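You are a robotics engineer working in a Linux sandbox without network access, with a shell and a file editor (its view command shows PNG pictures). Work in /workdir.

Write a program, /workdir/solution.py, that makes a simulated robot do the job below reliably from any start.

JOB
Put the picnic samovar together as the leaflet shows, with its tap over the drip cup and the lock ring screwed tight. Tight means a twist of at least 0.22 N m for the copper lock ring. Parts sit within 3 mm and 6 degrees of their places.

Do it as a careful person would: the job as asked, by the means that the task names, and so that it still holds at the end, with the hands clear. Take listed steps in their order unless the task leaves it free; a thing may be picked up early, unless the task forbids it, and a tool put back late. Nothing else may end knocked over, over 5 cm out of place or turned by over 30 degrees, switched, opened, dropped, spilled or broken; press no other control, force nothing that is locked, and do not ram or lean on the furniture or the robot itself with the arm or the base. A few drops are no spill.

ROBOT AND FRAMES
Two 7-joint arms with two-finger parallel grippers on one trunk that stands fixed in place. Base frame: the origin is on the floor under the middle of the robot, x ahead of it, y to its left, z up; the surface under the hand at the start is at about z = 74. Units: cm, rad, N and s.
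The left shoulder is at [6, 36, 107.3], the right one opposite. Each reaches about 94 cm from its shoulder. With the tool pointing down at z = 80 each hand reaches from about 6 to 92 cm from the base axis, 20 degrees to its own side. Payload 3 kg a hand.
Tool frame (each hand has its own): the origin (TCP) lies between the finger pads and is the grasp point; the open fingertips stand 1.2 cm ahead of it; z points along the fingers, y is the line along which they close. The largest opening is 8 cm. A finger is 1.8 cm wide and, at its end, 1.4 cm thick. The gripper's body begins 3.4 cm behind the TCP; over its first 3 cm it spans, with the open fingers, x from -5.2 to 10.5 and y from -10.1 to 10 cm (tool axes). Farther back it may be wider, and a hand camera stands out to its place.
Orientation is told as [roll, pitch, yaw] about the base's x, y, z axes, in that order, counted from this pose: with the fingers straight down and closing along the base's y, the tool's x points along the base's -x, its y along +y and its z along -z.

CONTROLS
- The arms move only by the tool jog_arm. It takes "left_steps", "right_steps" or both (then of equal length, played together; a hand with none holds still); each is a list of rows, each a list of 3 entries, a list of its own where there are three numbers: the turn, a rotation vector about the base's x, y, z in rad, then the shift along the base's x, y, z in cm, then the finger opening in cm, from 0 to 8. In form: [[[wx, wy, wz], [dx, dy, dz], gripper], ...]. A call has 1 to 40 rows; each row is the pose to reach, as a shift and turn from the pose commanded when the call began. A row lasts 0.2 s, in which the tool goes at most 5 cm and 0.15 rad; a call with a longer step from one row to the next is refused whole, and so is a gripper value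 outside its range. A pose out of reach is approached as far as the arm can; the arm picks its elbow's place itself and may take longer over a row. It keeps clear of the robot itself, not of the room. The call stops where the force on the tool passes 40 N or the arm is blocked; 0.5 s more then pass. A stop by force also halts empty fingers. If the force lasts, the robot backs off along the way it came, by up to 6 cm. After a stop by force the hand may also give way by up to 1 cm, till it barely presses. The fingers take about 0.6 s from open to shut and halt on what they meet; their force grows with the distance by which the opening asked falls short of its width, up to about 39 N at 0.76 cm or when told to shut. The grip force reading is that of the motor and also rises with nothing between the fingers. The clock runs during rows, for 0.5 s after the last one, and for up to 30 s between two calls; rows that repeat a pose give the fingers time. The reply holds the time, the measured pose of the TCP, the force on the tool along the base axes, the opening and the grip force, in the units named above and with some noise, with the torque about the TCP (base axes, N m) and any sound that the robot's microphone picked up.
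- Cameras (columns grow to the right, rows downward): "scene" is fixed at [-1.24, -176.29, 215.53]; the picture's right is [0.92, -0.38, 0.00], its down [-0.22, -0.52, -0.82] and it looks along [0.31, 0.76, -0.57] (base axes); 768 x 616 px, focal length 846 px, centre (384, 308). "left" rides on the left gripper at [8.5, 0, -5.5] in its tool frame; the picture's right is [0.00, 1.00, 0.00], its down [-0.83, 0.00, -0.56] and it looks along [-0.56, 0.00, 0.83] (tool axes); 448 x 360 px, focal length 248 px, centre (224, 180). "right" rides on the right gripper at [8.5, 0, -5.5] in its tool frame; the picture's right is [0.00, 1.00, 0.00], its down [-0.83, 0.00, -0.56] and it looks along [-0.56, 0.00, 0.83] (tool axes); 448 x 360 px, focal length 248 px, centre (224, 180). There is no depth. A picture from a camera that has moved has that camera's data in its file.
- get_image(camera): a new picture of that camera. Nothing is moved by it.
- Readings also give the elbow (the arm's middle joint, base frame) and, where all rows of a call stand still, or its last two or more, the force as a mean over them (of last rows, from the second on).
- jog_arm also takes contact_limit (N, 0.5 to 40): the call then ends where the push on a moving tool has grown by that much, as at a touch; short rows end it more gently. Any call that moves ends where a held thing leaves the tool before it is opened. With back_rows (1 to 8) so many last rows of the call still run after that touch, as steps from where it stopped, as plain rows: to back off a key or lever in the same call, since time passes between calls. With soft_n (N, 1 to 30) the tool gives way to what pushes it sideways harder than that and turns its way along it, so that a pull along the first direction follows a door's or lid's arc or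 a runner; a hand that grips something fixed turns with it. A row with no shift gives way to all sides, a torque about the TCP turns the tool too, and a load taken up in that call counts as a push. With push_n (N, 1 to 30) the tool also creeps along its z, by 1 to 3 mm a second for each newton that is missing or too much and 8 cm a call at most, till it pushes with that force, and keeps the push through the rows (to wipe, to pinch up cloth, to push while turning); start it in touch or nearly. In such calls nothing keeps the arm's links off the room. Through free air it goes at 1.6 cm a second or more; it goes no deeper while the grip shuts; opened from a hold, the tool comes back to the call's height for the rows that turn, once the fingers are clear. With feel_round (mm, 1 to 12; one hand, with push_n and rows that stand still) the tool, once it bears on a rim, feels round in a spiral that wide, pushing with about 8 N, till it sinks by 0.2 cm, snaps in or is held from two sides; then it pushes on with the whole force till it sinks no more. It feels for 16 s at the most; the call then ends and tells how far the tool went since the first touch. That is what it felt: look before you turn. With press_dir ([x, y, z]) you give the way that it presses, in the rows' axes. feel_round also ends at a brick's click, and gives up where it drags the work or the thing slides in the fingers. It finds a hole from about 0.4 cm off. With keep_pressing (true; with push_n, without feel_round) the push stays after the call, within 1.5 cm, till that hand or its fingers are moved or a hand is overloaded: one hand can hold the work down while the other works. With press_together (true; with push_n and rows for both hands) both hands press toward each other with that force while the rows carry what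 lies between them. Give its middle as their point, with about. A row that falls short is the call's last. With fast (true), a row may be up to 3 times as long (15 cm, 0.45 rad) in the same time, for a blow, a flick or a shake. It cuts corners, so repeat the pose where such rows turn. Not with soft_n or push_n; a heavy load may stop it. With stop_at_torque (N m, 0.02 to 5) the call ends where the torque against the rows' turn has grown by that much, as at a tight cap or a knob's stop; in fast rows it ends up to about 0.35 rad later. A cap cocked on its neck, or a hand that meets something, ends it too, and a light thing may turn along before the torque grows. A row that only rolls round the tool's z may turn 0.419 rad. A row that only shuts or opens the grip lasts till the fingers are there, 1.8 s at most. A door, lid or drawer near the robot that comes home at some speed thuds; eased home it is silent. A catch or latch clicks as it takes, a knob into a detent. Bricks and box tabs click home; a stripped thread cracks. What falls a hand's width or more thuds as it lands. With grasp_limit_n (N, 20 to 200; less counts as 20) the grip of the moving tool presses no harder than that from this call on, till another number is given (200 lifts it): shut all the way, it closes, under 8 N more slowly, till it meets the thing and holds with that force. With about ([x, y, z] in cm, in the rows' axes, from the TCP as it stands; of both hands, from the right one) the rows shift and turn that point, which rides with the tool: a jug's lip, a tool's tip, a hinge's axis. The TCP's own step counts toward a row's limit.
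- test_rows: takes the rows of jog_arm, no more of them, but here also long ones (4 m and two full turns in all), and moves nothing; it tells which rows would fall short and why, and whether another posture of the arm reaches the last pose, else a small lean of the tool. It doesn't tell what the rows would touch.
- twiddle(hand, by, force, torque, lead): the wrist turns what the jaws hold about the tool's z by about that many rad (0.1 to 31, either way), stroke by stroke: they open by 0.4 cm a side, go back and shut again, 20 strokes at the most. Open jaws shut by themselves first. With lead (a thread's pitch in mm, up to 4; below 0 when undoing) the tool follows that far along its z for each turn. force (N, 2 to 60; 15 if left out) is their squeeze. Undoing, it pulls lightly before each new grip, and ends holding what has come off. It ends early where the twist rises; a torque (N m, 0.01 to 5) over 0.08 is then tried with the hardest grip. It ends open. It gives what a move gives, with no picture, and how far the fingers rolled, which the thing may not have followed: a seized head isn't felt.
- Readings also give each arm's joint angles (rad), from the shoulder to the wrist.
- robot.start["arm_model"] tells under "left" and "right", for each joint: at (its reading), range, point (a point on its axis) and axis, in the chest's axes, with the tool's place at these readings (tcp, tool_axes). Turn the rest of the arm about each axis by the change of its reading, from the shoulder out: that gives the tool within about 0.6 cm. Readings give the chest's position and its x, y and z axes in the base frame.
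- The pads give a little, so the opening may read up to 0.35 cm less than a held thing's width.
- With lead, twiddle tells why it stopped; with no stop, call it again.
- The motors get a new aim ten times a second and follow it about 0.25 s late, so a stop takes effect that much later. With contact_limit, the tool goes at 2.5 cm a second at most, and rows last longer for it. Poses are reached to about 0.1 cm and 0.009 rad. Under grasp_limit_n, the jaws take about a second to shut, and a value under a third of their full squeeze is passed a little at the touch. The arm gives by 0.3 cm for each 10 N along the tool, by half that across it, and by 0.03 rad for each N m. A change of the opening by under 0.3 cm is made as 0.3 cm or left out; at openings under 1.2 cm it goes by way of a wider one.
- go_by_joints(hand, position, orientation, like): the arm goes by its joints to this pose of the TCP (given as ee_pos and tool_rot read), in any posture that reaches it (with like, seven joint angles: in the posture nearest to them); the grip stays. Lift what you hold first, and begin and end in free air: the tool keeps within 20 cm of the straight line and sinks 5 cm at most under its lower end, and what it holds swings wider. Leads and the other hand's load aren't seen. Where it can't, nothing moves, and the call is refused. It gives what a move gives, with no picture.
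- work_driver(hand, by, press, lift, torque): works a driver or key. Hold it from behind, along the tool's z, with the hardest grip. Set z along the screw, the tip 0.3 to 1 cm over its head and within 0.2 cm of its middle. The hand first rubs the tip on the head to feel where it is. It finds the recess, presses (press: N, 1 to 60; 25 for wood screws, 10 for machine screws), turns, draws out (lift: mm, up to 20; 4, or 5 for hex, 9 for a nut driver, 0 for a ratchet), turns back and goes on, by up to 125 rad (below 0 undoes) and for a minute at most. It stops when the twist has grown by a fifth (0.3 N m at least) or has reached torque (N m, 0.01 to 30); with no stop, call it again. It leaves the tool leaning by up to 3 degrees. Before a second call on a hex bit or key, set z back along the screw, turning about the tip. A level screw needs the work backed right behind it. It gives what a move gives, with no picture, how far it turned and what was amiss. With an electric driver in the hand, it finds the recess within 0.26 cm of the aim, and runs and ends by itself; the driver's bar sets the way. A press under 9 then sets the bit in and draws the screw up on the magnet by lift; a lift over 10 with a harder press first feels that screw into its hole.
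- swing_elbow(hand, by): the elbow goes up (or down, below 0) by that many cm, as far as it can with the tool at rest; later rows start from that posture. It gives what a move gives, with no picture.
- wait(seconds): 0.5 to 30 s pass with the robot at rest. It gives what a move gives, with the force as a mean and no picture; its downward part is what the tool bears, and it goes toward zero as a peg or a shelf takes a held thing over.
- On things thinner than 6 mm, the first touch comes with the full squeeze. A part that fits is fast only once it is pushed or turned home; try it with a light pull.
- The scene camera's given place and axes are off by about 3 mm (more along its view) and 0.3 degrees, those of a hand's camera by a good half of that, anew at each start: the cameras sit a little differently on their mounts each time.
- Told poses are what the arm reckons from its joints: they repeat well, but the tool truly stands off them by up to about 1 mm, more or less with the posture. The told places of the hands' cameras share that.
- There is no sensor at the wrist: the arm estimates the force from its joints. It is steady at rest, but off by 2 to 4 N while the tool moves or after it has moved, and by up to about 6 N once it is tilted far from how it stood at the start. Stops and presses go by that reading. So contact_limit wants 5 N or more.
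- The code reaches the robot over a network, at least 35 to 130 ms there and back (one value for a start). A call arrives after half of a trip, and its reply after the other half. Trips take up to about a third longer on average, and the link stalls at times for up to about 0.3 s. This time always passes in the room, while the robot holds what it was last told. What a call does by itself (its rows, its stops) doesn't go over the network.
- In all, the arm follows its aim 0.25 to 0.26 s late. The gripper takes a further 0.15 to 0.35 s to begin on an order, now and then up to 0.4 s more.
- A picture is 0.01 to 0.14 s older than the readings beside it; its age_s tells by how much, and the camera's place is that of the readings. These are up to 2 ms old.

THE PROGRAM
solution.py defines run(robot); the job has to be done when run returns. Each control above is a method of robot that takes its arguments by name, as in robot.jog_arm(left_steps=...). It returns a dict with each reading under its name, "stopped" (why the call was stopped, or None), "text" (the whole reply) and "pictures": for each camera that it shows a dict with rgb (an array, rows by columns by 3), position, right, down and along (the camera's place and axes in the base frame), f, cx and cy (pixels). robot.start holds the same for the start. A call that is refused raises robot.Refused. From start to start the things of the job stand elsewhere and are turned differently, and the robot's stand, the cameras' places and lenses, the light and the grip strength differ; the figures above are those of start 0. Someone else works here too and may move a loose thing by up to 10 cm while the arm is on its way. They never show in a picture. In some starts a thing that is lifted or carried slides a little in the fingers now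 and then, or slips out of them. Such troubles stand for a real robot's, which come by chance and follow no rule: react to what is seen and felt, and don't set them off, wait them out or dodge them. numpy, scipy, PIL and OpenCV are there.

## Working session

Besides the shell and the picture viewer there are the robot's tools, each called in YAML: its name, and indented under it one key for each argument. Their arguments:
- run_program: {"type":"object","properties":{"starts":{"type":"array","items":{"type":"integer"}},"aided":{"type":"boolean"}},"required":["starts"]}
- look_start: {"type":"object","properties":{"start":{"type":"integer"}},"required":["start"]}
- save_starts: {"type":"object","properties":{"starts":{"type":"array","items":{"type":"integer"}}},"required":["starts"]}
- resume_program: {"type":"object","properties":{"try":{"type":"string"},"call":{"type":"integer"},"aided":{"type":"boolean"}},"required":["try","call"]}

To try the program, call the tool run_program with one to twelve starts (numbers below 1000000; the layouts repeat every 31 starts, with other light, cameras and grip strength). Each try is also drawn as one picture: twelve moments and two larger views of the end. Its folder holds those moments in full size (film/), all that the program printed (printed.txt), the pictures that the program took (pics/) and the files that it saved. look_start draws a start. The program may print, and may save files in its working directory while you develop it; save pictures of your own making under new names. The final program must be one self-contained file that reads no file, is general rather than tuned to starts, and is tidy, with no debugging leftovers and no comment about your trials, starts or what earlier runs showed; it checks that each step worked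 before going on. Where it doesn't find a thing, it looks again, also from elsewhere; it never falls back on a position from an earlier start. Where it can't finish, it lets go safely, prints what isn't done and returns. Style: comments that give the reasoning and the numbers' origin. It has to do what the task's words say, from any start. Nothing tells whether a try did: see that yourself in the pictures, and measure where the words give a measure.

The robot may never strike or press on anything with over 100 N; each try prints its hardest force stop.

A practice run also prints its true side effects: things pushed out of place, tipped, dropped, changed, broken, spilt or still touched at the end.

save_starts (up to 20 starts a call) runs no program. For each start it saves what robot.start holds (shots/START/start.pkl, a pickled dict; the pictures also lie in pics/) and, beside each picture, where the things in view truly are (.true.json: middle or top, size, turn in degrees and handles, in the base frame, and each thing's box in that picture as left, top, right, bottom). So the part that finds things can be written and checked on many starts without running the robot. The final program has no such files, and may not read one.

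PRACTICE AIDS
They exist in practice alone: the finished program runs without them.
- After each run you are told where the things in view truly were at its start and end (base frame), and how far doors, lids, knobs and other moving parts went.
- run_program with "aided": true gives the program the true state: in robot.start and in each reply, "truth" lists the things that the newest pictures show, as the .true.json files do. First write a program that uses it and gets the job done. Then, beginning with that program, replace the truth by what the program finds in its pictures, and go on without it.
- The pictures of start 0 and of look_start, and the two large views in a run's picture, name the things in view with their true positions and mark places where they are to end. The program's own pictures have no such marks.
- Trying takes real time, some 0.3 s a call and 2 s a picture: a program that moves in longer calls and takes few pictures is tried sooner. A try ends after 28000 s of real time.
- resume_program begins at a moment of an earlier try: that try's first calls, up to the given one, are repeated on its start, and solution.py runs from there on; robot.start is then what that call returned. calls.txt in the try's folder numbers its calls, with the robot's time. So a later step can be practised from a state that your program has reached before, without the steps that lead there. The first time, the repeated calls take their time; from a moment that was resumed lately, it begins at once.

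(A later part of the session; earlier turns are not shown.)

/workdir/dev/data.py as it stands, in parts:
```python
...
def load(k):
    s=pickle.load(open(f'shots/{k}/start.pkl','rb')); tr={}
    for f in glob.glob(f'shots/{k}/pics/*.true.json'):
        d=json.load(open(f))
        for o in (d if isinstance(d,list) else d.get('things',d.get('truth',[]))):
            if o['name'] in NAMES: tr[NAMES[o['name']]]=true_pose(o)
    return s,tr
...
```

```bash
cd /workdir && sed -n 300,420p runs/086_start116/calls.txt | cut -c1-220
```

```text
300 574.1 s get_image
301 575.4 s jog_arm
302 577.4 s jog_arm
303 578.4 s jog_arm
304 581.2 s jog_arm
305 582.8 s jog_arm
306 582.9 s get_image
307 607.0 s jog_arm
308 609.6 s jog_arm
309 610.5 s jog_arm
310 613.3 s jog_arm
311 615.5 s jog_arm
312 615.7 s get_image
313 617.3 s jog_arm
314 619.9 s jog_arm
315 620.9 s jog_arm
316 622.6 s jog_arm
317 625.0 s jog_arm
318 625.0 s get_image
319 627.7 s jog_arm
320 628.7 s jog_arm
321 628.8 s get_image
322 635.5 s jog_arm
323 638.1 s jog_arm
324 639.1 s jog_arm
325 641.6 s go_by_joints
326 645.2 s jog_arm
327 647.1 s jog_arm
328 647.2 s get_image
329 651.0 s jog_arm
330 652.0 s jog_arm
331 652.0 s get_image
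332 656.1 s jog_arm
333 657.3 s jog_arm
334 657.4 s get_image
335 660.0 s jog_arm
336 662.4 s jog_arm
337 663.3 s jog_arm
338 663.4 s get_image
339 668.6 s jog_arm
340 671.3 s jog_arm
341 671.4 s get_image
342 674.5 s jog_arm
343 674.6 s get_image
344 676.1 s jog_arm
345 676.2 s get_image
346 678.4 s jog_arm
347 679.6 s jog_arm
348 680.8 s jog_arm
349 684.6 s jog_arm
350 685.6 s jog_arm
351 685.7 s get_image
352 687.5 s jog_arm
353 687.5 s get_image
354 688.8 s jog_arm
355 691.2 s jog_arm
356 692.7 s jog_arm
357 694.3 s jog_arm
358 695.1 s jog_arm
359 697.1 s jog_arm
360 698.1 s jog_arm
361 698.2 s get_image
362 702.3 s jog_arm
363 704.9 s jog_arm
364 705.0 s get_image
365 707.7 s jog_arm
366 707.8 s get_image
367 709.5 s jog_arm
368 709.5 s get_image
369 711.3 s jog_arm
370 712.5 s jog_arm
371 717.5 s jog_arm
372 718.5 s jog_arm
373 718.6 s get_image
374 720.3 s jog_arm
375 720.4 s get_image
376 722.0 s jog_arm
377 724.1 s jog_arm
378 725.5 s jog_arm
379 727.1 s jog_arm
380 727.2 s get_image
381 729.7 s jog_arm
382 730.7 s jog_arm
383 730.8 s get_image
```

```bash
cd /workdir && cat runs/086_start113/printed.txt | tail -40 && ls runs/086_start113/pics | grep png | awk -F_ '$1>=90 && $1<=200' | tr '\n' ' '
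```

```text
the grate slipped out of the fingers; trying again
094_right.png 101_left.png 103_left.png 106_left.png 114_right.png 118_left.png 124_left.png 128_left.png 132_left.png 135_left.png 139_left.png 142_left.png 144_left.png 146_left.png 153_left.png 155_left.png 161_left.png 164_left.png 166_left.png 169_left.png 174_left.png 176_left.png 184_left.png 187_left.png 189_left.png 192_left.png 198_left.png 200_left.png 
```

```bash
cd /workdir && cat > /tmp/sheet.py <<'E'
import sys,glob,os,json
from PIL import Image,ImageDraw
d,lo,hi,out=sys.argv[1],int(sys.argv[2]),int(sys.argv[3]),sys.argv[4]
fs=[f for f in sorted(glob.glob(d+'/pics/*.png')) if lo<=int(os.path.basename(f).split('_')[0])<=hi]
W,H=448,360;c=4;r=(len(fs)+c-1)//c
S=Image.new('RGB',(W*c,H*r))
for i,f in enumerate(fs):
    im=Image.open(f).convert('RGB').resize((W,H));dr=ImageDraw.Draw(im)
    t=os.path.basename(f)
    try:
        j=json.load(open(f[:-4]+'.json'));t+=' '+str([round(x,1) for x in j['position']])
    except Exception as e: pass
    dr.rectangle([0,0,260,12],fill='black');dr.text((2,0),t,fill='yellow')
    S.paste(im,((i%c)*W,(i//c)*H))
S.save(out);print(len(fs),S.size)
E
python3 /tmp/sheet.py runs/086_start116 300 390 /tmp/s116.png; python3 /tmp/sheet.py runs/086_start113 128 176 /tmp/s113.png; ls runs/086_start116/pics | grep png | tr '\n' ' '; wc -l runs/086_start116/calls.txt; grep -c get_image runs/086_start116/calls.txt; ls runs/086_start116/film
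```

```text
20 (1792, 1800)
15 (1792, 1440)
000_left.png 000_right.png 000_scene.png 003_right.png 006_left.png 012_left.png 016_left.png 019_left.png 021_left.png 035_left.png 039_left.png 041_left.png 044_left.png 051_left.png 053_left.png 059_left.png 067_right.png 069_right.png 071_right.png 079_right.png 081_right.png 089_right.png 096_left.png 099_left.png 101_left.png 108_left.png 110_left.png 116_left.png 120_left.png 123_left.png 125_left.png 131_left.png 133_left.png 141_left.png 147_right.png 149_right.png 151_right.png 158_right.png 160_right.png 169_right.png 173_right.png 177_right.png 179_right.png 181_right.png 188_right.png 190_right.png 195_right.png 202_left.png 204_left.png 206_left.png 212_left.png 214_left.png 219_left.png 225_right.png 228_right.png 238_left.png 278_left.png 284_right.png 287_right.png 290_right.png 294_right.png 297_right.png 299_right.png 304_right.png 306_right.png 311_right.png 315_right.png 320_right.png 323_left.png 328_left.png 334_right.png 340_right.png 346_right.png 353_right.png 359_right.png 362_right.png 370_right.png 373_right.png 376_right.png 380_right.png 383_right.png 386_right.png 388_right.png 394_right.png 396_right.png 404_right.png 407_right.png 409_right.png 411_right.png 417_right.png 419_right.png 424_right.png 427_right.png 383 runs/086_start116/calls.txt
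90
00_0s.png
01_56s.png
02_83s.png
03_113s.png
04_142s.png
05_179s.png
06_236s.png
07_300s.png
08_379s.png
09_472s.png
10_607s.png
11_731s.png
```

View /tmp/s116.png

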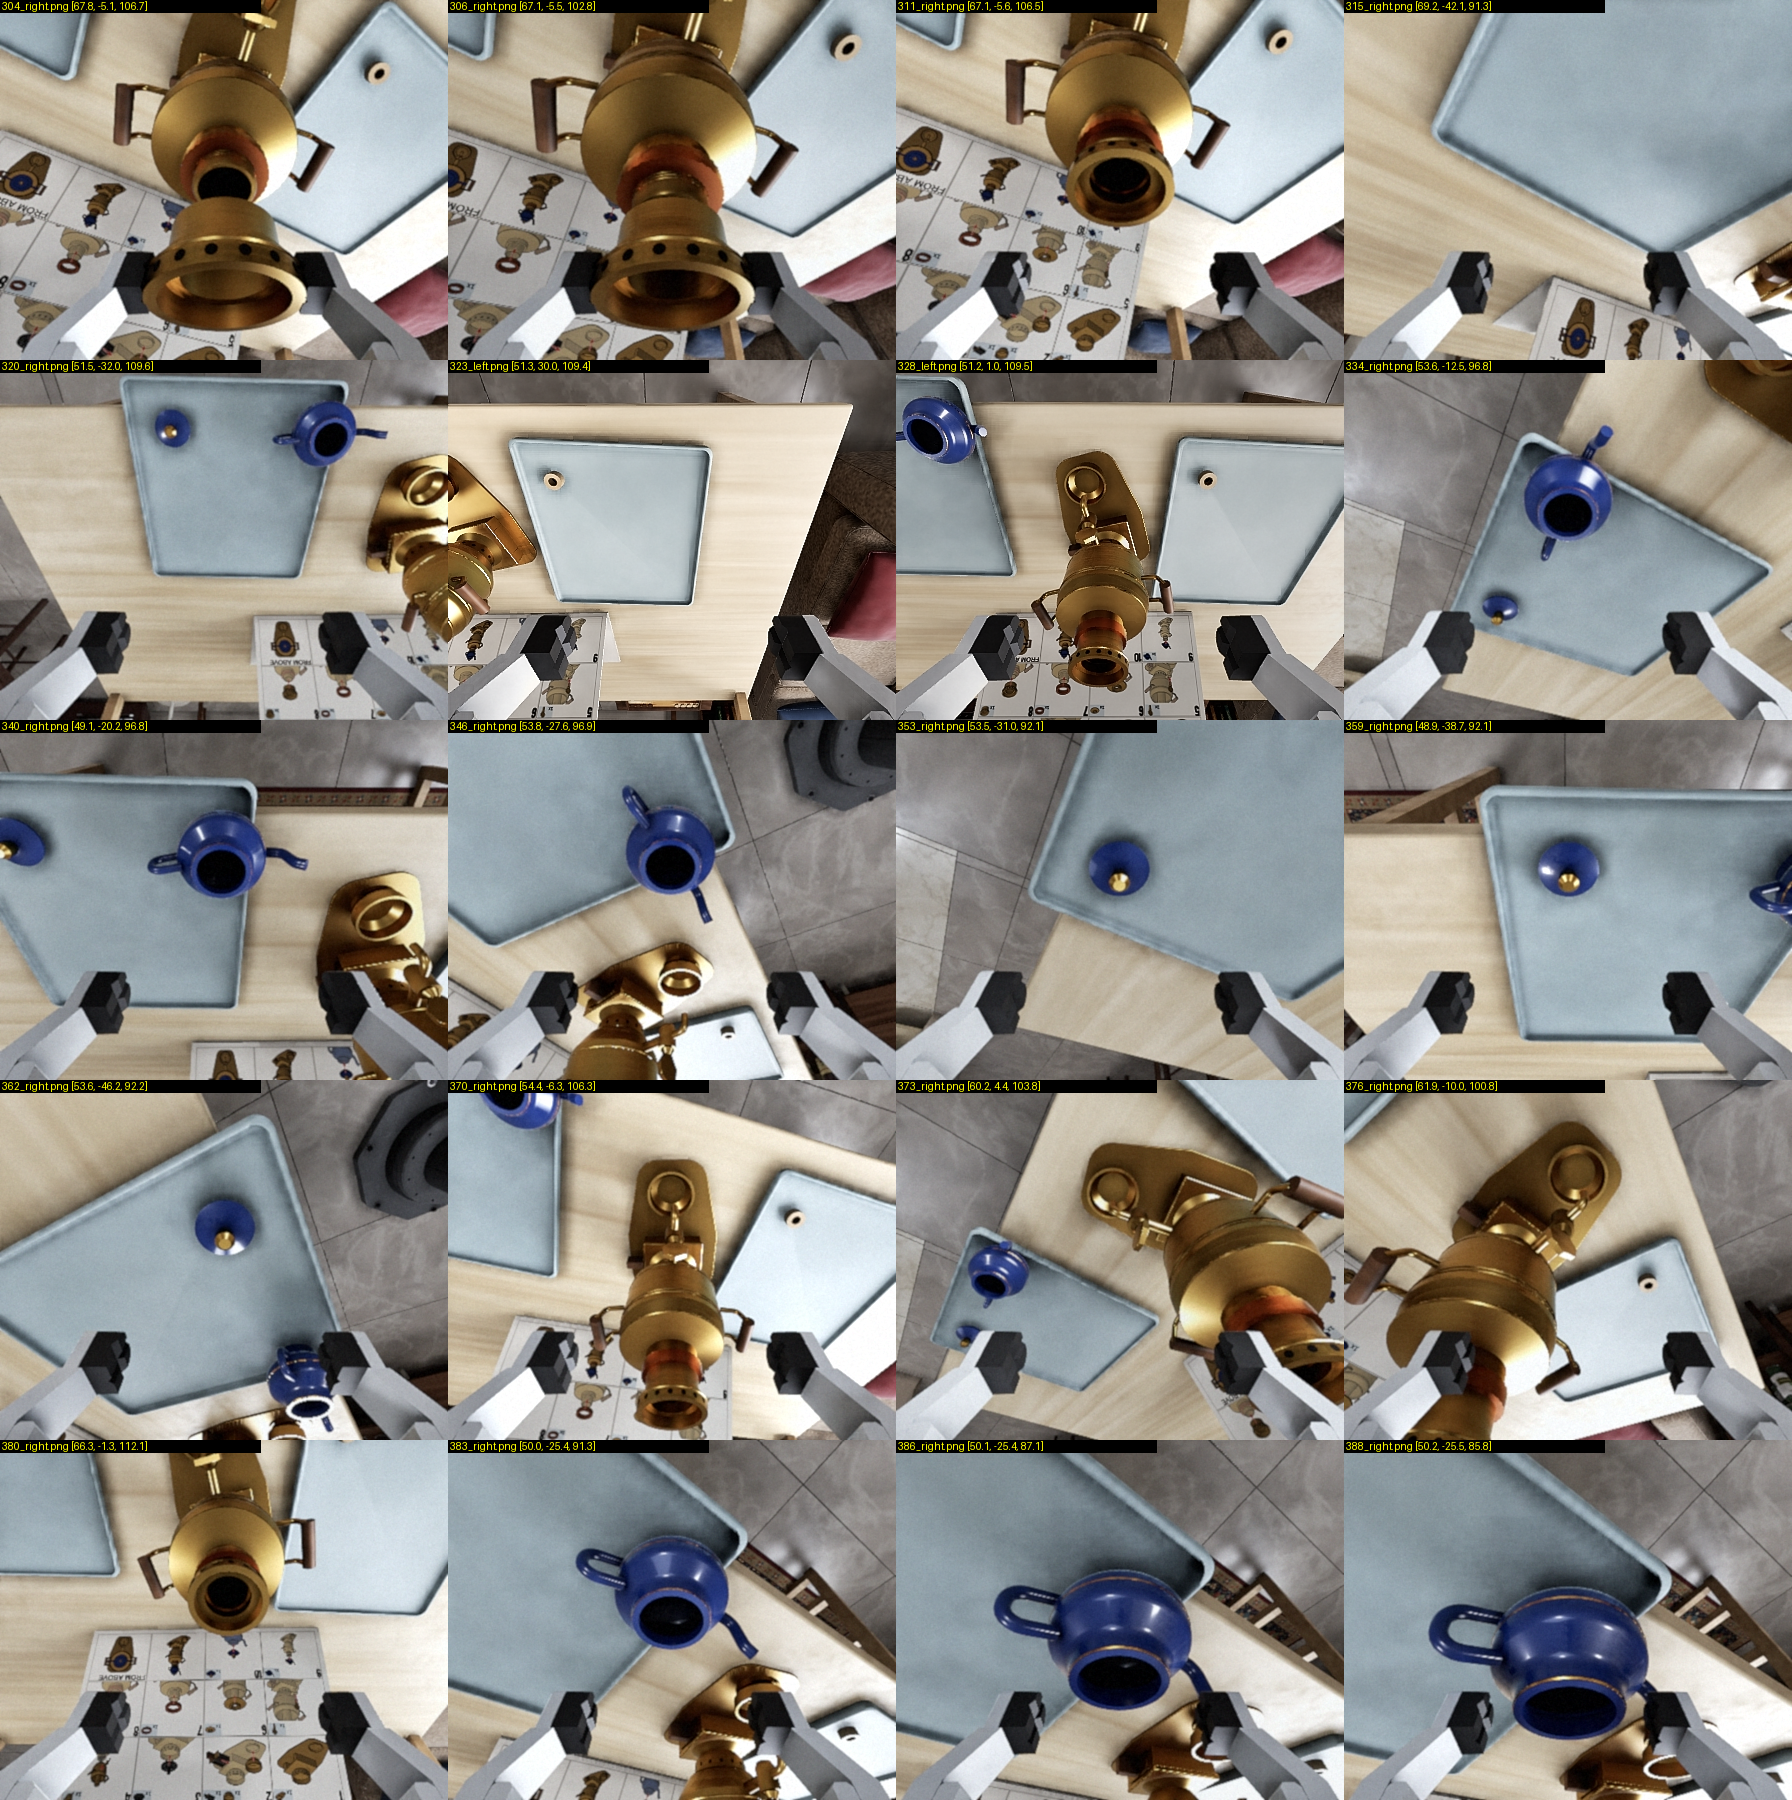

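View /tmp/s113.png

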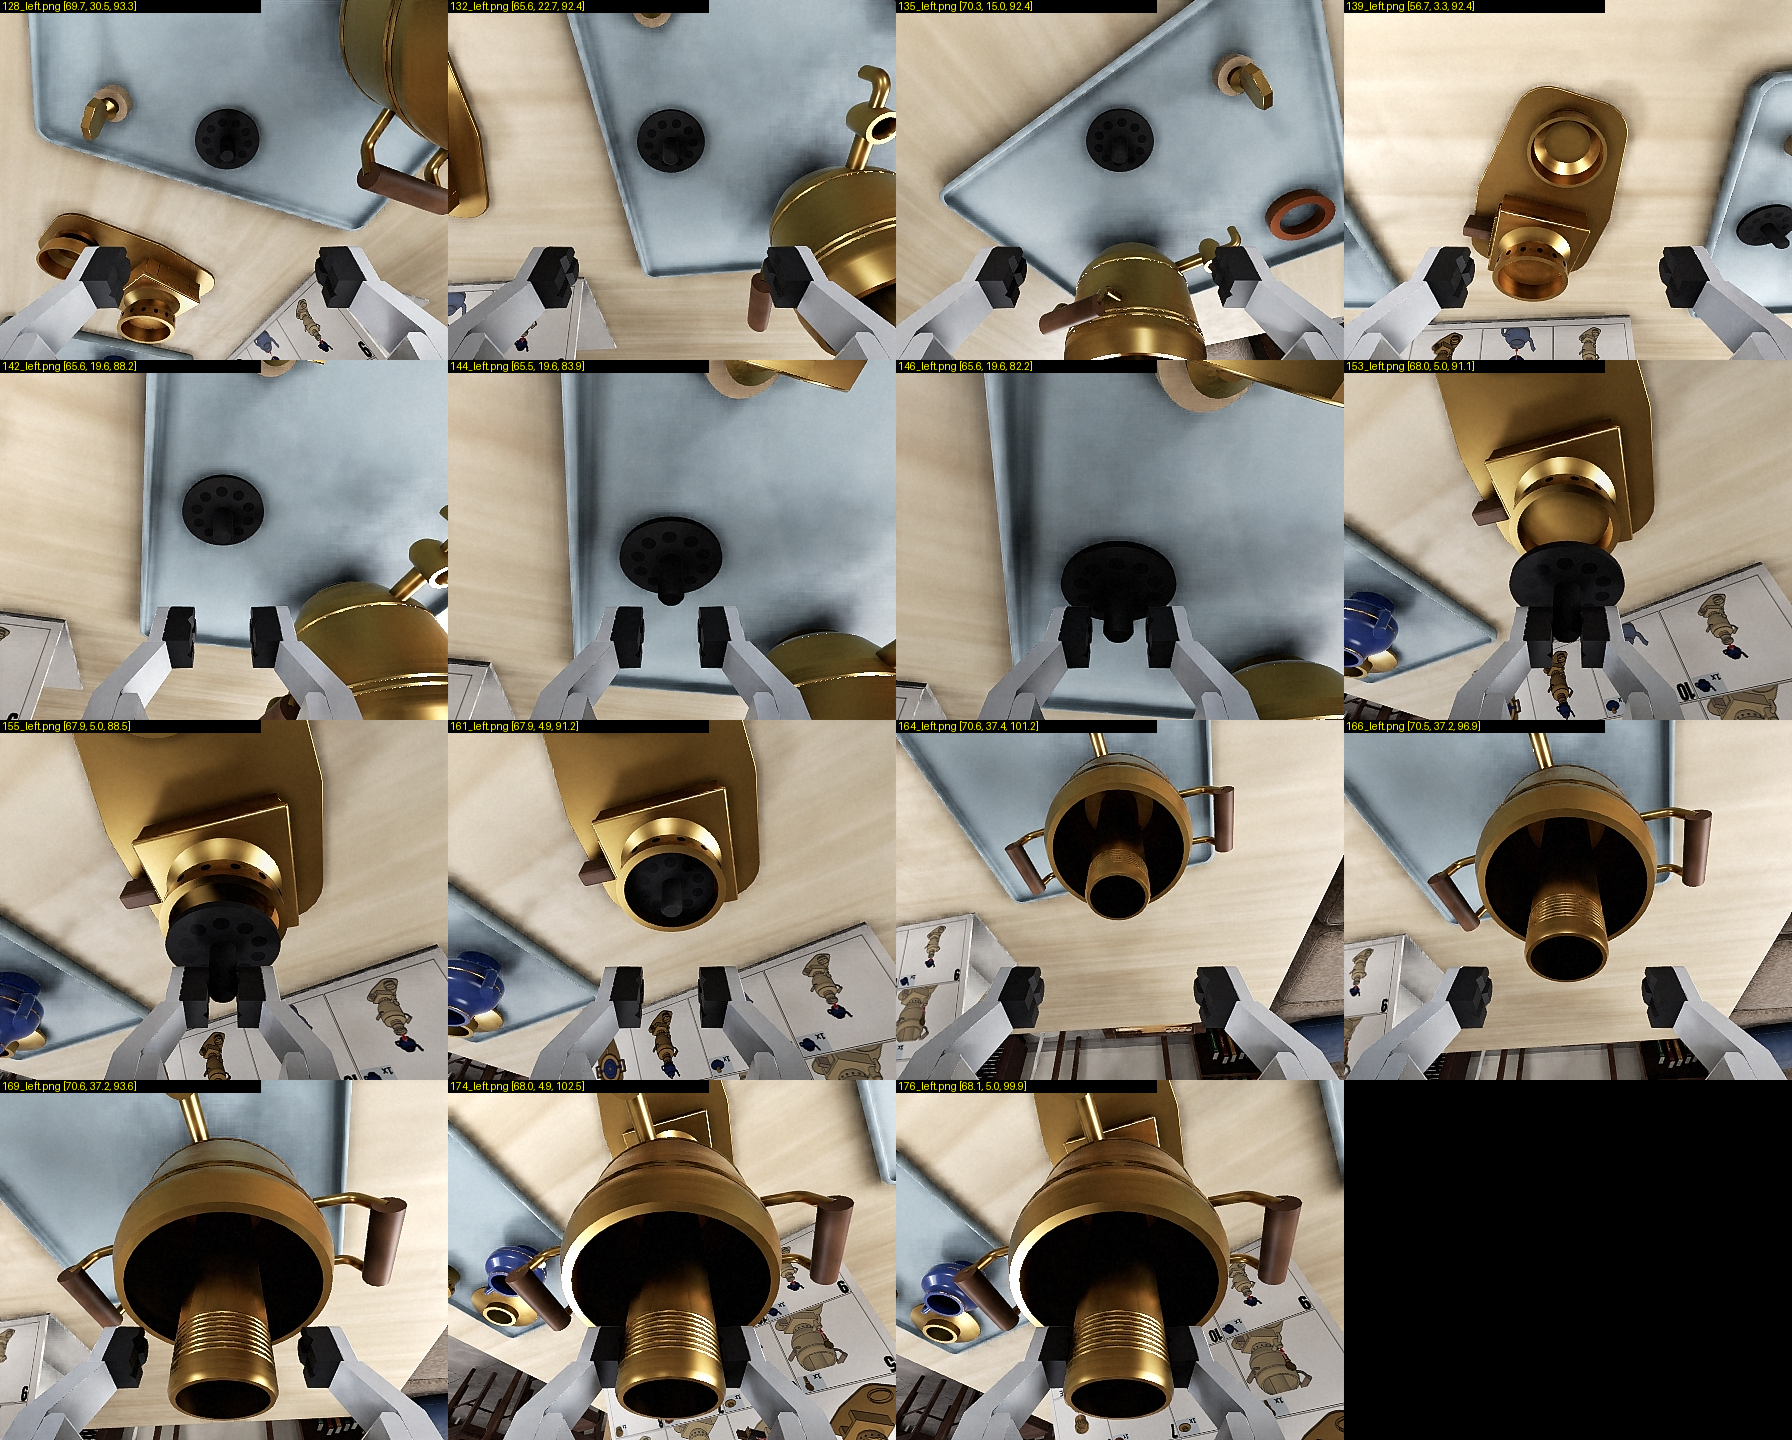

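```bash
cd /workdir && python3 /tmp/sheet.py runs/086_start116 169 304 /tmp/s116b.png; sed -n 150,300p runs/086_start116/calls.txt | awk '{printf "%s %s %s | ", $1,$2,$4}'
```

```text
25 (1792, 2520)
150 267.8 get_image | 151 270.6 jog_arm | 152 270.6 get_image | 153 272.4 jog_arm | 154 272.4 get_image | 155 274.6 jog_arm | 156 275.7 jog_arm | 157 277.4 jog_arm | 158 282.6 jog_arm | 159 283.6 jog_arm | 160 283.6 get_image | 161 285.5 jog_arm | 162 285.6 get_image | 163 287.4 jog_arm | 164 293.2 jog_arm | 165 294.8 jog_arm | 166 296.3 jog_arm | 167 296.4 get_image | 168 299.9 jog_arm | 169 303.3 jog_arm | 170 304.2 jog_arm | 171 306.2 jog_arm | 172 308.8 jog_arm | 173 308.9 get_image | 174 311.8 jog_arm | 175 311.8 get_image | 176 313.6 jog_arm | 177 313.6 get_image | 178 315.5 jog_arm | 179 316.7 jog_arm | 180 321.3 jog_arm | 181 322.3 jog_arm | 182 322.4 get_image | 183 324.2 jog_arm | 184 324.3 get_image | 185 325.9 jog_arm | 186 329.0 jog_arm | 187 330.6 jog_arm | 188 332.2 jog_arm | 189 332.3 get_image | 190 336.1 jog_arm | 191 337.1 jog_arm | 192 340.0 jog_arm | 193 341.0 jog_arm | 194 341.0 get_image | 195 344.5 jog_arm | 196 346.5 jog_arm | 197 346.6 get_image | 198 347.7 jog_arm | 199 349.7 jog_arm | 200 351.4 jog_arm | 201 353.2 jog_arm | 202 355.6 jog_arm | 203 357.0 jog_arm | 204 360.6 jog_arm | 205 361.6 jog_arm | 206 361.7 get_image | 207 363.2 jog_arm | 208 364.8 jog_arm | 209 367.2 jog_arm | 210 370.8 jog_arm | 211 372.3 jog_arm | 212 379.3 jog_arm | 213 382.1 jog_arm | 214 385.7 jog_arm | 215 387.3 jog_arm | 216 394.3 jog_arm | 217 397.4 jog_arm | 218 401.7 jog_arm | 219 404.1 jog_arm | 220 411.1 jog_arm | 221 413.6 jog_arm | 222 417.2 jog_arm | 223 418.8 jog_arm | 224 425.8 jog_arm | 225 429.3 jog_arm | 226 431.1 jog_arm | 227 432.3 jog_arm | 228 441.4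 jog_arm | 229 444.4 jog_arm | 230 445.9 jog_arm | 231 448.3 jog_arm | 232 449.4 jog_arm | 233 452.3 jog_arm | 234 453.7 jog_arm | 235 455.1 jog_arm | 236 456.9 jog_arm | 237 458.9 jog_arm | 238 460.5 jog_arm | 239 461.6 jog_arm | 240 465.4 jog_arm | 241 467.1 jog_arm | 242 467.2 get_image | 243 472.0 jog_arm | 244 473.0 jog_arm | 245 475.9 jog_arm | 246 476.9 jog_arm | 247 477.0 get_image | 248 480.8 jog_arm | 249 481.8 jog_arm | 250 481.9 get_image | 251 485.9 jog_arm | 252 487.0 jog_arm | 253 487.1 get_image | 254 490.2 jog_arm | 255 494.4 jog_arm | 256 495.4 jog_arm | 257 495.5 get_image | 258 498.2 jog_arm | 259 498.3 get_image | 260 500.3 jog_arm | 261 500.4 get_image | 262 502.7 jog_arm | 263 503.9 jog_arm | 264 510.0 jog_arm | 265 511.0 jog_arm | 266 511.1 get_image | 267 513.3 jog_arm | 268 513.4 get_image | 269 514.9 jog_arm | 270 517.6 jog_arm | 271 519.2 jog_arm | 272 520.8 jog_arm | 273 520.8 get_image | 274 525.7 jog_arm | 275 527.0 jog_arm | 276 527.1 get_image | 277 528.3 jog_arm | 278 530.5 jog_arm | 279 532.5 jog_arm | 280 533.4 jog_arm | 281 533.5 get_image | 282 535.2 jog_arm | 283 536.2 jog_arm | 284 536.2 get_image | 285 537.9 jog_arm | 286 538.9 jog_arm | 287 541.1 jog_arm | 288 542.1 jog_arm | 289 542.2 get_image | 290 560.2 jog_arm | 291 561.2 jog_arm | 292 563.9 jog_arm | 293 565.4 jog_arm | 294 565.6 get_image | 295 566.8 jog_arm | 296 569.4 jog_arm | 297 570.4 jog_arm | 298 572.5 jog_arm | 299 574.1 jog_arm | 300 574.1 get_image | 
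```

View /tmp/s116b.png

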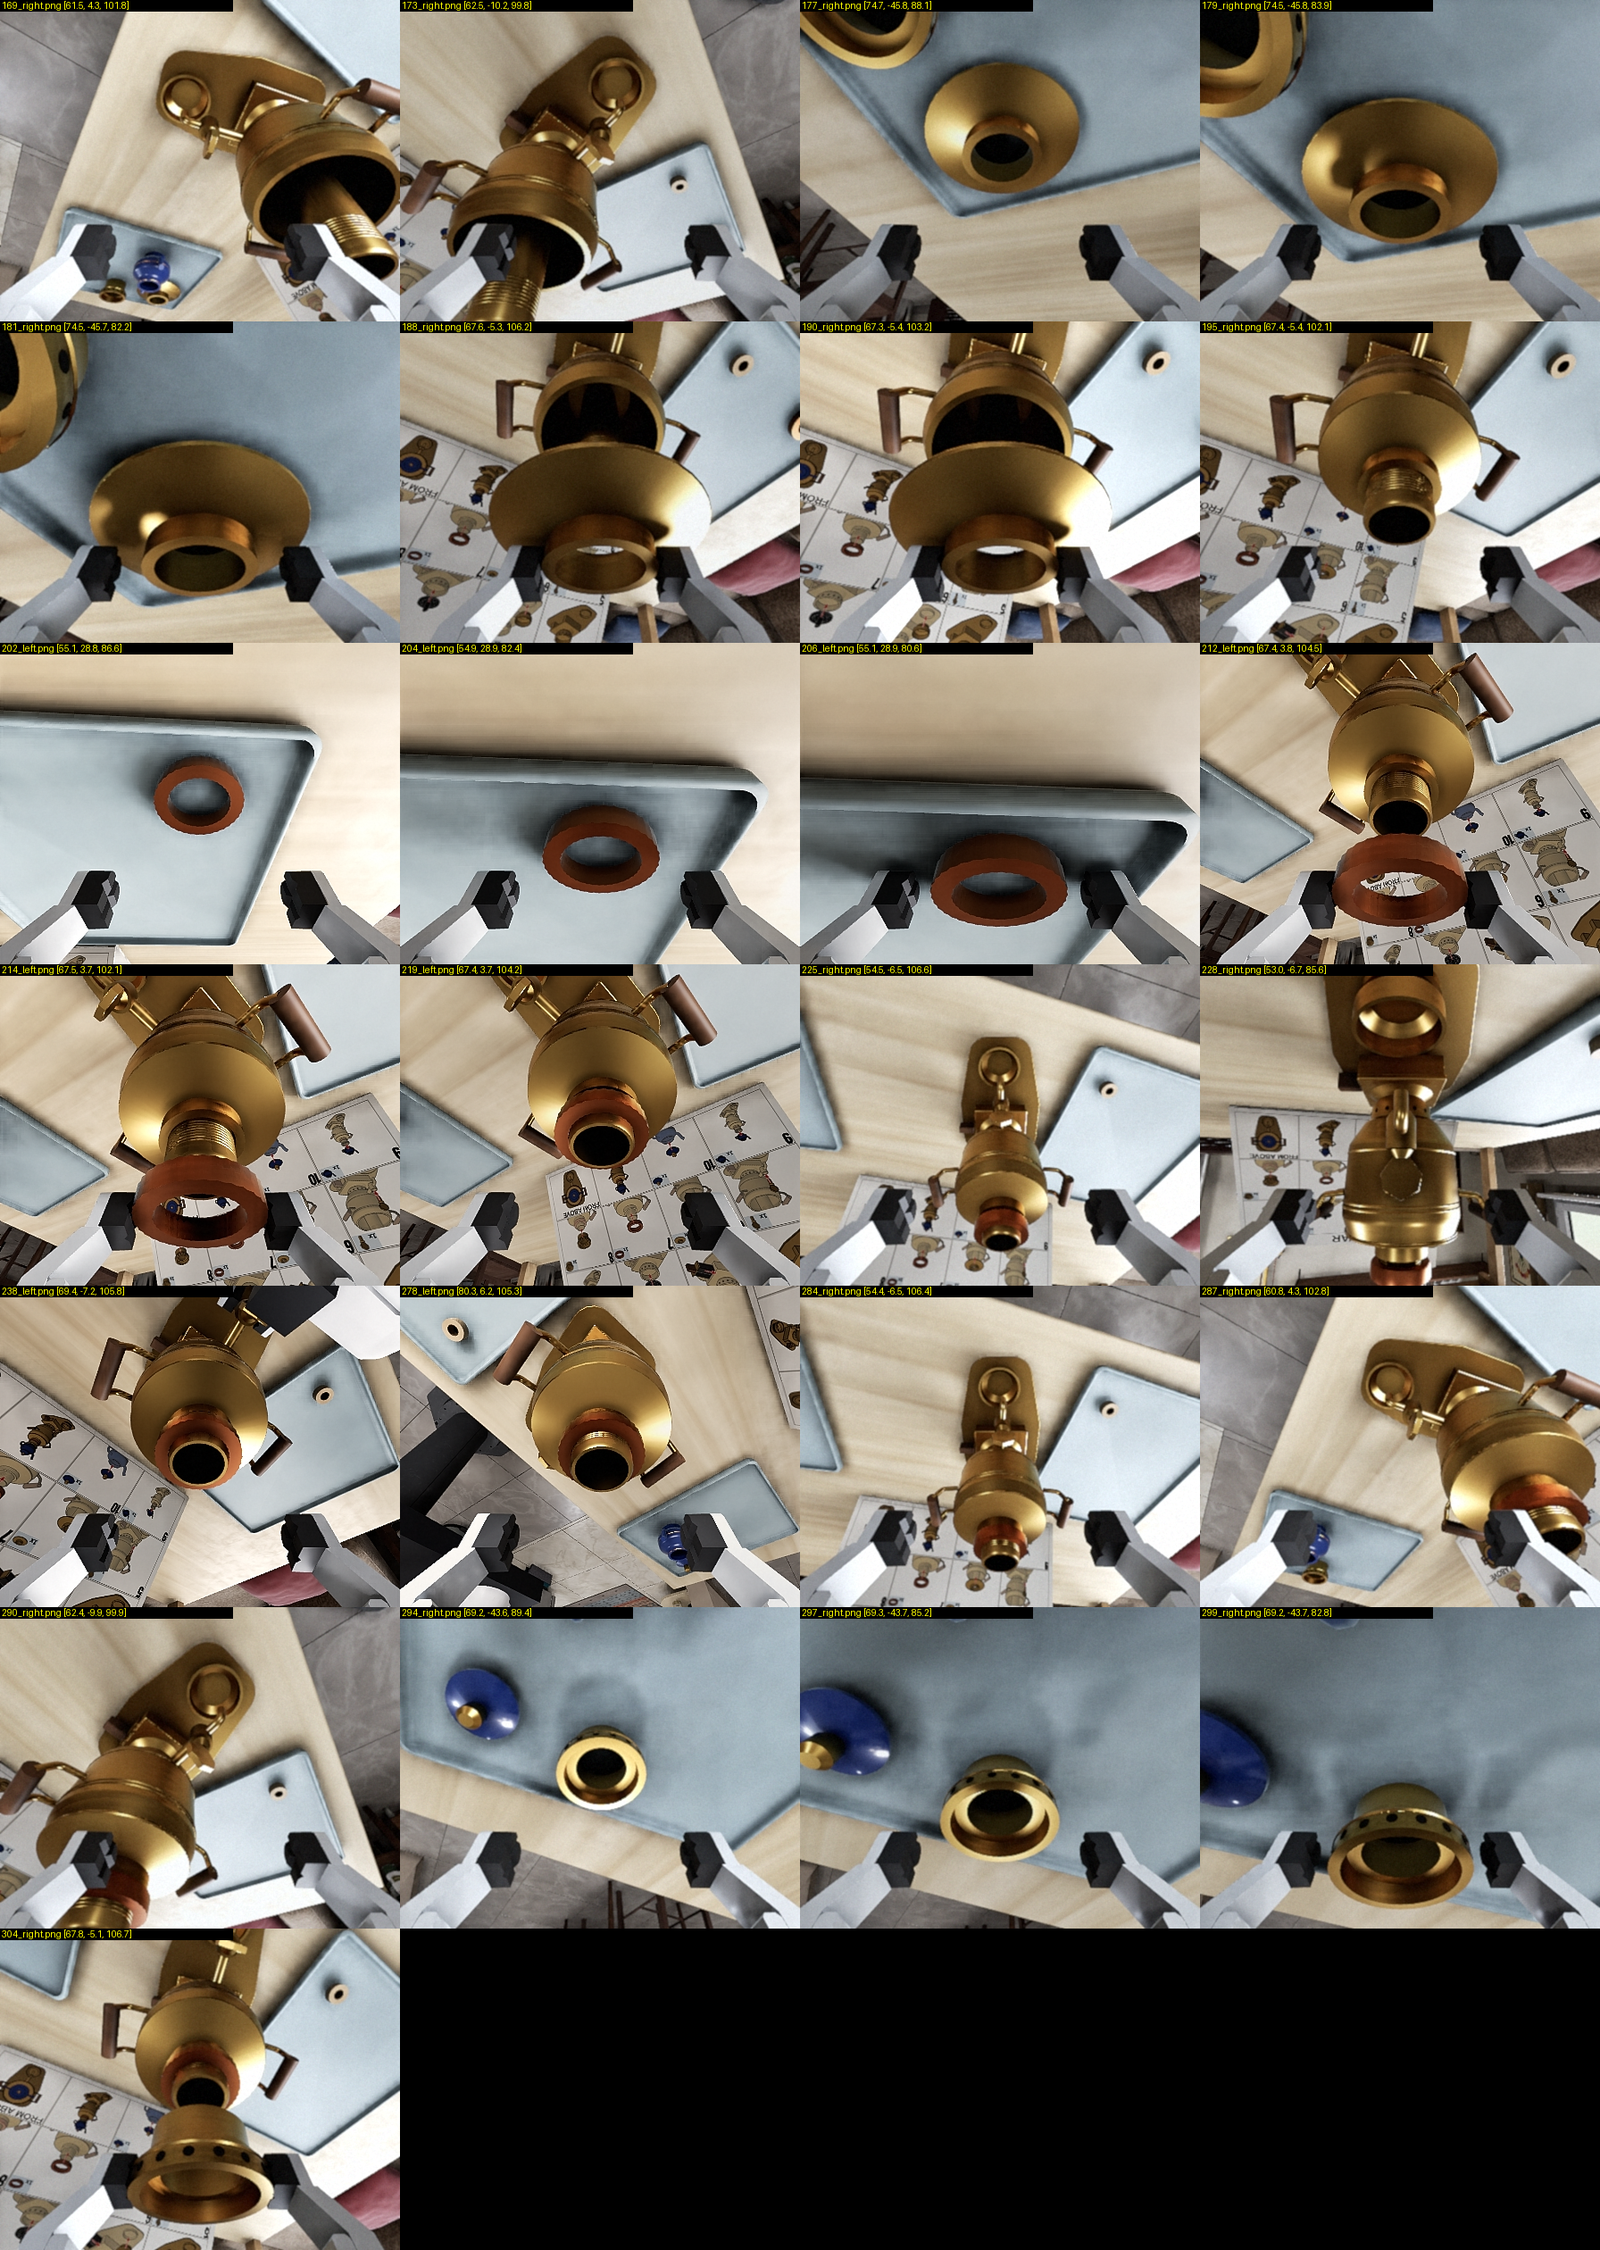

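```bash
cd /workdir && ls src dev && wc -l src/* solution.py && grep -n "^def \|^class \|^    def " solution.py
```

```text
dev:
a.png
b.png
ba.py
body.py
build.sh
c.png
cal005.pkl
calib_feat.py
core.py
cov.sh
data.py
drop.py
ed.py
exp10.py
exp_cage.py
exp_lib.py
far51.pkl
far52.pkl
far54.pkl
far55.pkl
far58.pkl
fit.pkl
fitdims.py
jolts.py
key14.npy
key34.npy
lg.sh
lib0.py
m1.txt
m2.txt
mkdrop.py
mkmulti.py
mkresume.py
mktank.py
mm.sh
mock.py
mont.py
pads.py
probe.py
probe2.py
probe3.py
probe4.py
probe5.py
probe6.py
probe7.py
rect.py
sh.py
site0.npy
site11.npy
site12.npy
site13.npy
site2.npy
site3.npy
site4.npy
site5.npy
site6.npy
site7.npy
site8.npy
site9.npy
solution_keep.py
solution_v1_10of11.py
solution_v2.py
solution_v3.py
spy.py
src_ctx11
src_ctx12
src_ctx4
src_ctx7
src_ctx8
src_v1
src_v2
src_v3
sup.py
sv.py
t.py
t1.py
t2.py
t3.py
t4.py
t5.py
t6.py
t7.py
t8.py
t9.py
tail.py
tankdrop.py
taside.py
tcover.py
tkey.py
tplan.py
tsearch.py
tstay.py
x1.py
xh.py

src:
a_head.py
b_geom.py
c_parts.py
d_sight.py
e_arm.py
f_table.py
g_job.py
    27 src/a_head.py
   306 src/b_geom.py
   125 src/c_parts.py
   382 src/d_sight.py
   131 src/e_arm.py
   497 src/f_table.py
   704 src/g_job.py
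  2172 solution.py
  4344 total
34:def frame(at=(0, 0, 0), axes=np.eye(3)):
41:def turn(vector):
45:def turn_vector(axes):
49:def upright(x, y, z, heading=0.0):
53:def tool_at(at, yaw=0.0, pitch=0.0, roll=0.0):
58:def shifted(pose, by):
63:def at_height(pose, z):
67:def carry(pose, points):
71:def inverse(pose):
75:def heading_of(pose):
79:def tilt_of(pose):
83:def lean_of(tool):
87:def wrap(angle):
91:def thinned(count, most):
95:def unit(vectors):
101:class Solid:
112:    def __init__(self, outline, span=None, pose=np.eye(4), colour=None):
129:    def _make_table(self):
140:    def _distance(self, local):
152:    def distance(self, points):
156:    def hides(self, points, eye):
174:    def _line(self, a, b, profile):
179:    def _spun_edges(self, eye):
197:    def _pulled_edges(self, eye):
207:    def edges(self, eye):
217:    def skin(self, spacing):
242:def spun(outline, colour, x=0.0):
246:def block(x, y, z, colour=None):
250:def slab(outline, x, colour=None):
255:def tube(path, radius, colour):
265:def mirrored(half):
270:class Shape:
274:    def __init__(self, *solids):
282:    def joined(things):
289:    def distance(self, points):
292:    def hides(self, points, eye):
301:    def edges(self, eye):
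306:    def side_of(self, eyes):
312:    def outline_from(self, side):
321:    def sketch_from(self, side):
327:    def skin(self, spacing=0.5):
454:def fingers(tool, opening):
464:class View:
468:    def __init__(self, picture, tool, opening, mount=np.zeros(3)):
479:    def project(self, points):
485:    def across(self, points, ways):
495:    def sample(self, image, pixels):
499:    def field(self, blur):
516:    def nearest_edges(self, pixels, normals, reach):
532:    def unhidden(self, points, others):
542:    def colours(self):
566:def weight(seen):
571:def doubled(normals):
575:def outline_in(view, shape, pose, others):
582:def fit(views, shape, expected, spread, others=(), about=None):
591:    def moved(change):
594:    def outlines(pose):
598:    def settle(change, seen, reaches):
633:def mount_error(view):
650:def tint(view, shape, axes, places, free):
659:def painted(view, things):
670:def free_pixels(view, others):
675:def coloured_pixels(view, shape, pose, free):
681:def rate(view, shape, axes, places, step, free):
695:def search(view, shape, rests, ground, others):
724:    def merit_of(seen):
734:def righted(view, shape, seen, others, margin=0):
753:def stray_places(views, shape, ground, others):
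772:def tumbled(views, shape, place, level, others):
780:    def rate_all(axes, middles, blur):
819:def resting(shape, pose, slide):
824:def adrift(shape, slide):
829:def apart(shape, one, two):
835:def headings(shape, span=2 * np.pi):
843:class Mishap(Exception):
847:class Arm:
853:    def __init__(self, robot, side, traces):
864:    def read(self, reply):
872:    def look(self):
879:    def bearing(self, pose):
882:    def angles(self, pose):
888:    def line(self, one, two, spacing=1.0):
894:    def rows(self, poses):
900:    def can_follow(self, *poses):
905:    def wrist(self, pose):
910:    def spare(self, pose):
914:    def within_reach(self, pose):
920:    def forearm(self, pose):
927:    def move(self, *poses, opening=None, step=4.0, rest=1, **options):
953:    def feel(self, pose, limit=6.0):
957:    def fingers_to(self, opening):
960:    def unswivel(self):
966:    def things(self):
987:def skin_of(things, spacing):
991:def distances(points, things):
1001:def clearance(points, things):
1005:def overhung(movers, things, margin=0.0):
1017:def lowest(things):
1021:def headroom(name, pose, tool):
1026:def hovering(name, pose, tool, back):
1031:def bears(lower, upper):
1035:class Table:
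1038:    def __init__(self):
1044:    def things(self, *without):
1048:    def due(self):
1052:    def begun(self):
1056:    def obstacles(self, held=None):
1061:    def screens(self):
1065:    def loose(self):
1068:    def toppled(self, name):
1071:    def imagine(self, without=(), **poses):
1077:    def on_tray(self, points, inset=0.0):
1081:    def is_spot(self, pose):
1085:    def level(self, points):
1089:    def span(self, axis=0):
1095:    def bounds(self):
1101:    def ground(self, step):
1107:    def grounded(self, name, pose):
1112:    def settled(self, name, pose):
1119:    def possible(self, name, pose, things=None):
1127:    def relief(self, held):
1144:    def seat(self, name):
1151:    def off_seat(self, name):
1157:    def in_seat(self, name):
1162:    def on_foot(self, name):
1167:    def reopen(self, name):
1173:    def samovar(self):
1178:    def set(self, name, pose):
1189:    def route(self, arm, goal, opening):
1218:    def way_out(self, arm):
1229:    def awkwardness(self, arm, tool, opening, things, rise):
1245:    def plan(self, name, goal, arms, tries=6):
1256:    def standing_plan(self, name, goal, arms, cramped=False):
1281:    def raised(self, name, tool, width):
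1290:    def waist_grasps(self, name):
1302:    def rough_grasps(self, name):
1317:    def toppled_ways(self, name, goal):
1338:    def toppled_plans(self, name, goal, arms):
1362:    def spots(self, name, pose, swings=ONE):
1380:    def as_it_lies(self, name):
1384:    def aside(self, name, goal, arms):
1403:    def clearings(self, name, goal, arms):
1419:    def plan_twist(self, arms):
1438:    def rehearse(self, site, arms):
1447:    def site(self, arms):
1480:def shows_in_seat(name, seen):
1485:class Job:
1486:    def __init__(self, robot):
1494:    def travel(self, arm, goal, opening=None):
1502:    def park(self, arm):
1510:    def other(self, arm):
1513:    def hover(self, name, plan):
1520:    def view_from(self, tool, arm=None):
1533:    def front_view(self, arm):
1537:    def circle(self, shape, pose, yaws=(-1.1, 0, 1.1)):
1543:    def survey(self):
1568:    def find_trays(self, views):
1580:    def confirm(self, views):
1598:    def find_parts(self, views, fresh):
1616:    def study(self, name, views):
1648:    def locate(self, name, views, slide, load=(), least=DOUBTFUL):
1660:    def recognise(self, name, view):
1678:    def astray(self, view, names, least=CHANCE):
1687:    def locate_held(self, arm, view):
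1703:    def take(self, name, goal):
1719:    def grasp(self, name, plan, least=DOUBTFUL):
1747:    def draw_out(self, arm):
1760:    def let_go(self, arm, z):
1769:    def set_down(self, arm, tool, z):
1775:    def tool_for(self, arm, goal, planned):
1782:    def shift(self, name, spot):
1798:    def put_back(self, arm):
1807:    def put(self, arm, goal):
1850:    def sight_in_seat(self, name, views, depth=0.0):
1864:    def check_seat(self, name, views):
1874:    def square(self, name, look):
1884:    def turn_back(self, name, askew):
1899:    def sweep_key(self, side):
1914:    def inspect(self, name, arm):
1925:    def stand_foot(self):
1937:    def carry_foot(self, site):
1946:    def draw_foot(self, site):
1970:    def stand_up(self, name):
1978:    def assemble(self, name):
1997:    def hold_tank(self, arm, grasp, ahead):
2019:    def tank_squared(self, ahead=0.0):
2033:    def twist(self, arm):
2040:    def screw(self, arm, holder):
2080:    def tighten(self):
2092:    def recheck_tap(self):
2097:    def review(self):
2109:    def free_hands(self):
2124:    def take_stock(self):
2136:    def open_steps(self):
2144:    def run(self):
2162:def run(robot):
```

```bash
cd /workdir && for n in 294 297 299 304; do cat runs/086_start116/pics/${n}_right.json | tr -d '\n ' ; echo; done; cat dev/build.sh
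```

```text
{"position":[69.24,-43.63,89.38],"right":[0.8653,0.5011,-0.0086],"down":[0.4177,-0.7114,0.5653],"along":[0.2772,-0.4927,-0.8249],"f":248.0,"cx":224.0,"cy":180.0,"age_s":0.041}
{"position":[69.31,-43.71,85.19],"right":[0.8694,0.494,0.0033],"down":[0.4064,-0.7189,0.564],"along":[0.2809,-0.489,-0.8258],"f":248.0,"cx":224.0,"cy":180.0,"age_s":0.028}
{"position":[69.19,-43.73,82.81],"right":[0.8651,0.5016,0.0027],"down":[0.413,-0.7153,0.5636],"along":[0.2847,-0.4865,-0.826],"f":248.0,"cx":224.0,"cy":180.0,"age_s":0.031}
{"position":[67.8,-5.13,106.74],"right":[-0.4829,0.8757,-0.0033],"down":[0.7243,0.4015,0.5606],"along":[0.4921,0.2682,-0.8281],"f":248.0,"cx":224.0,"cy":180.0,"age_s":0.038}
#!/bin/bash
cd /workdir; cat src/*.py > dev/core.py
if [ "$1" = final ]; then cp dev/core.py solution.py; else cat dev/core.py dev/tail.py > solution.py; fi
python3 -m pyflakes dev/core.py 2>/dev/null; python3 -c "import ast;ast.parse(open('solution.py').read())"
```

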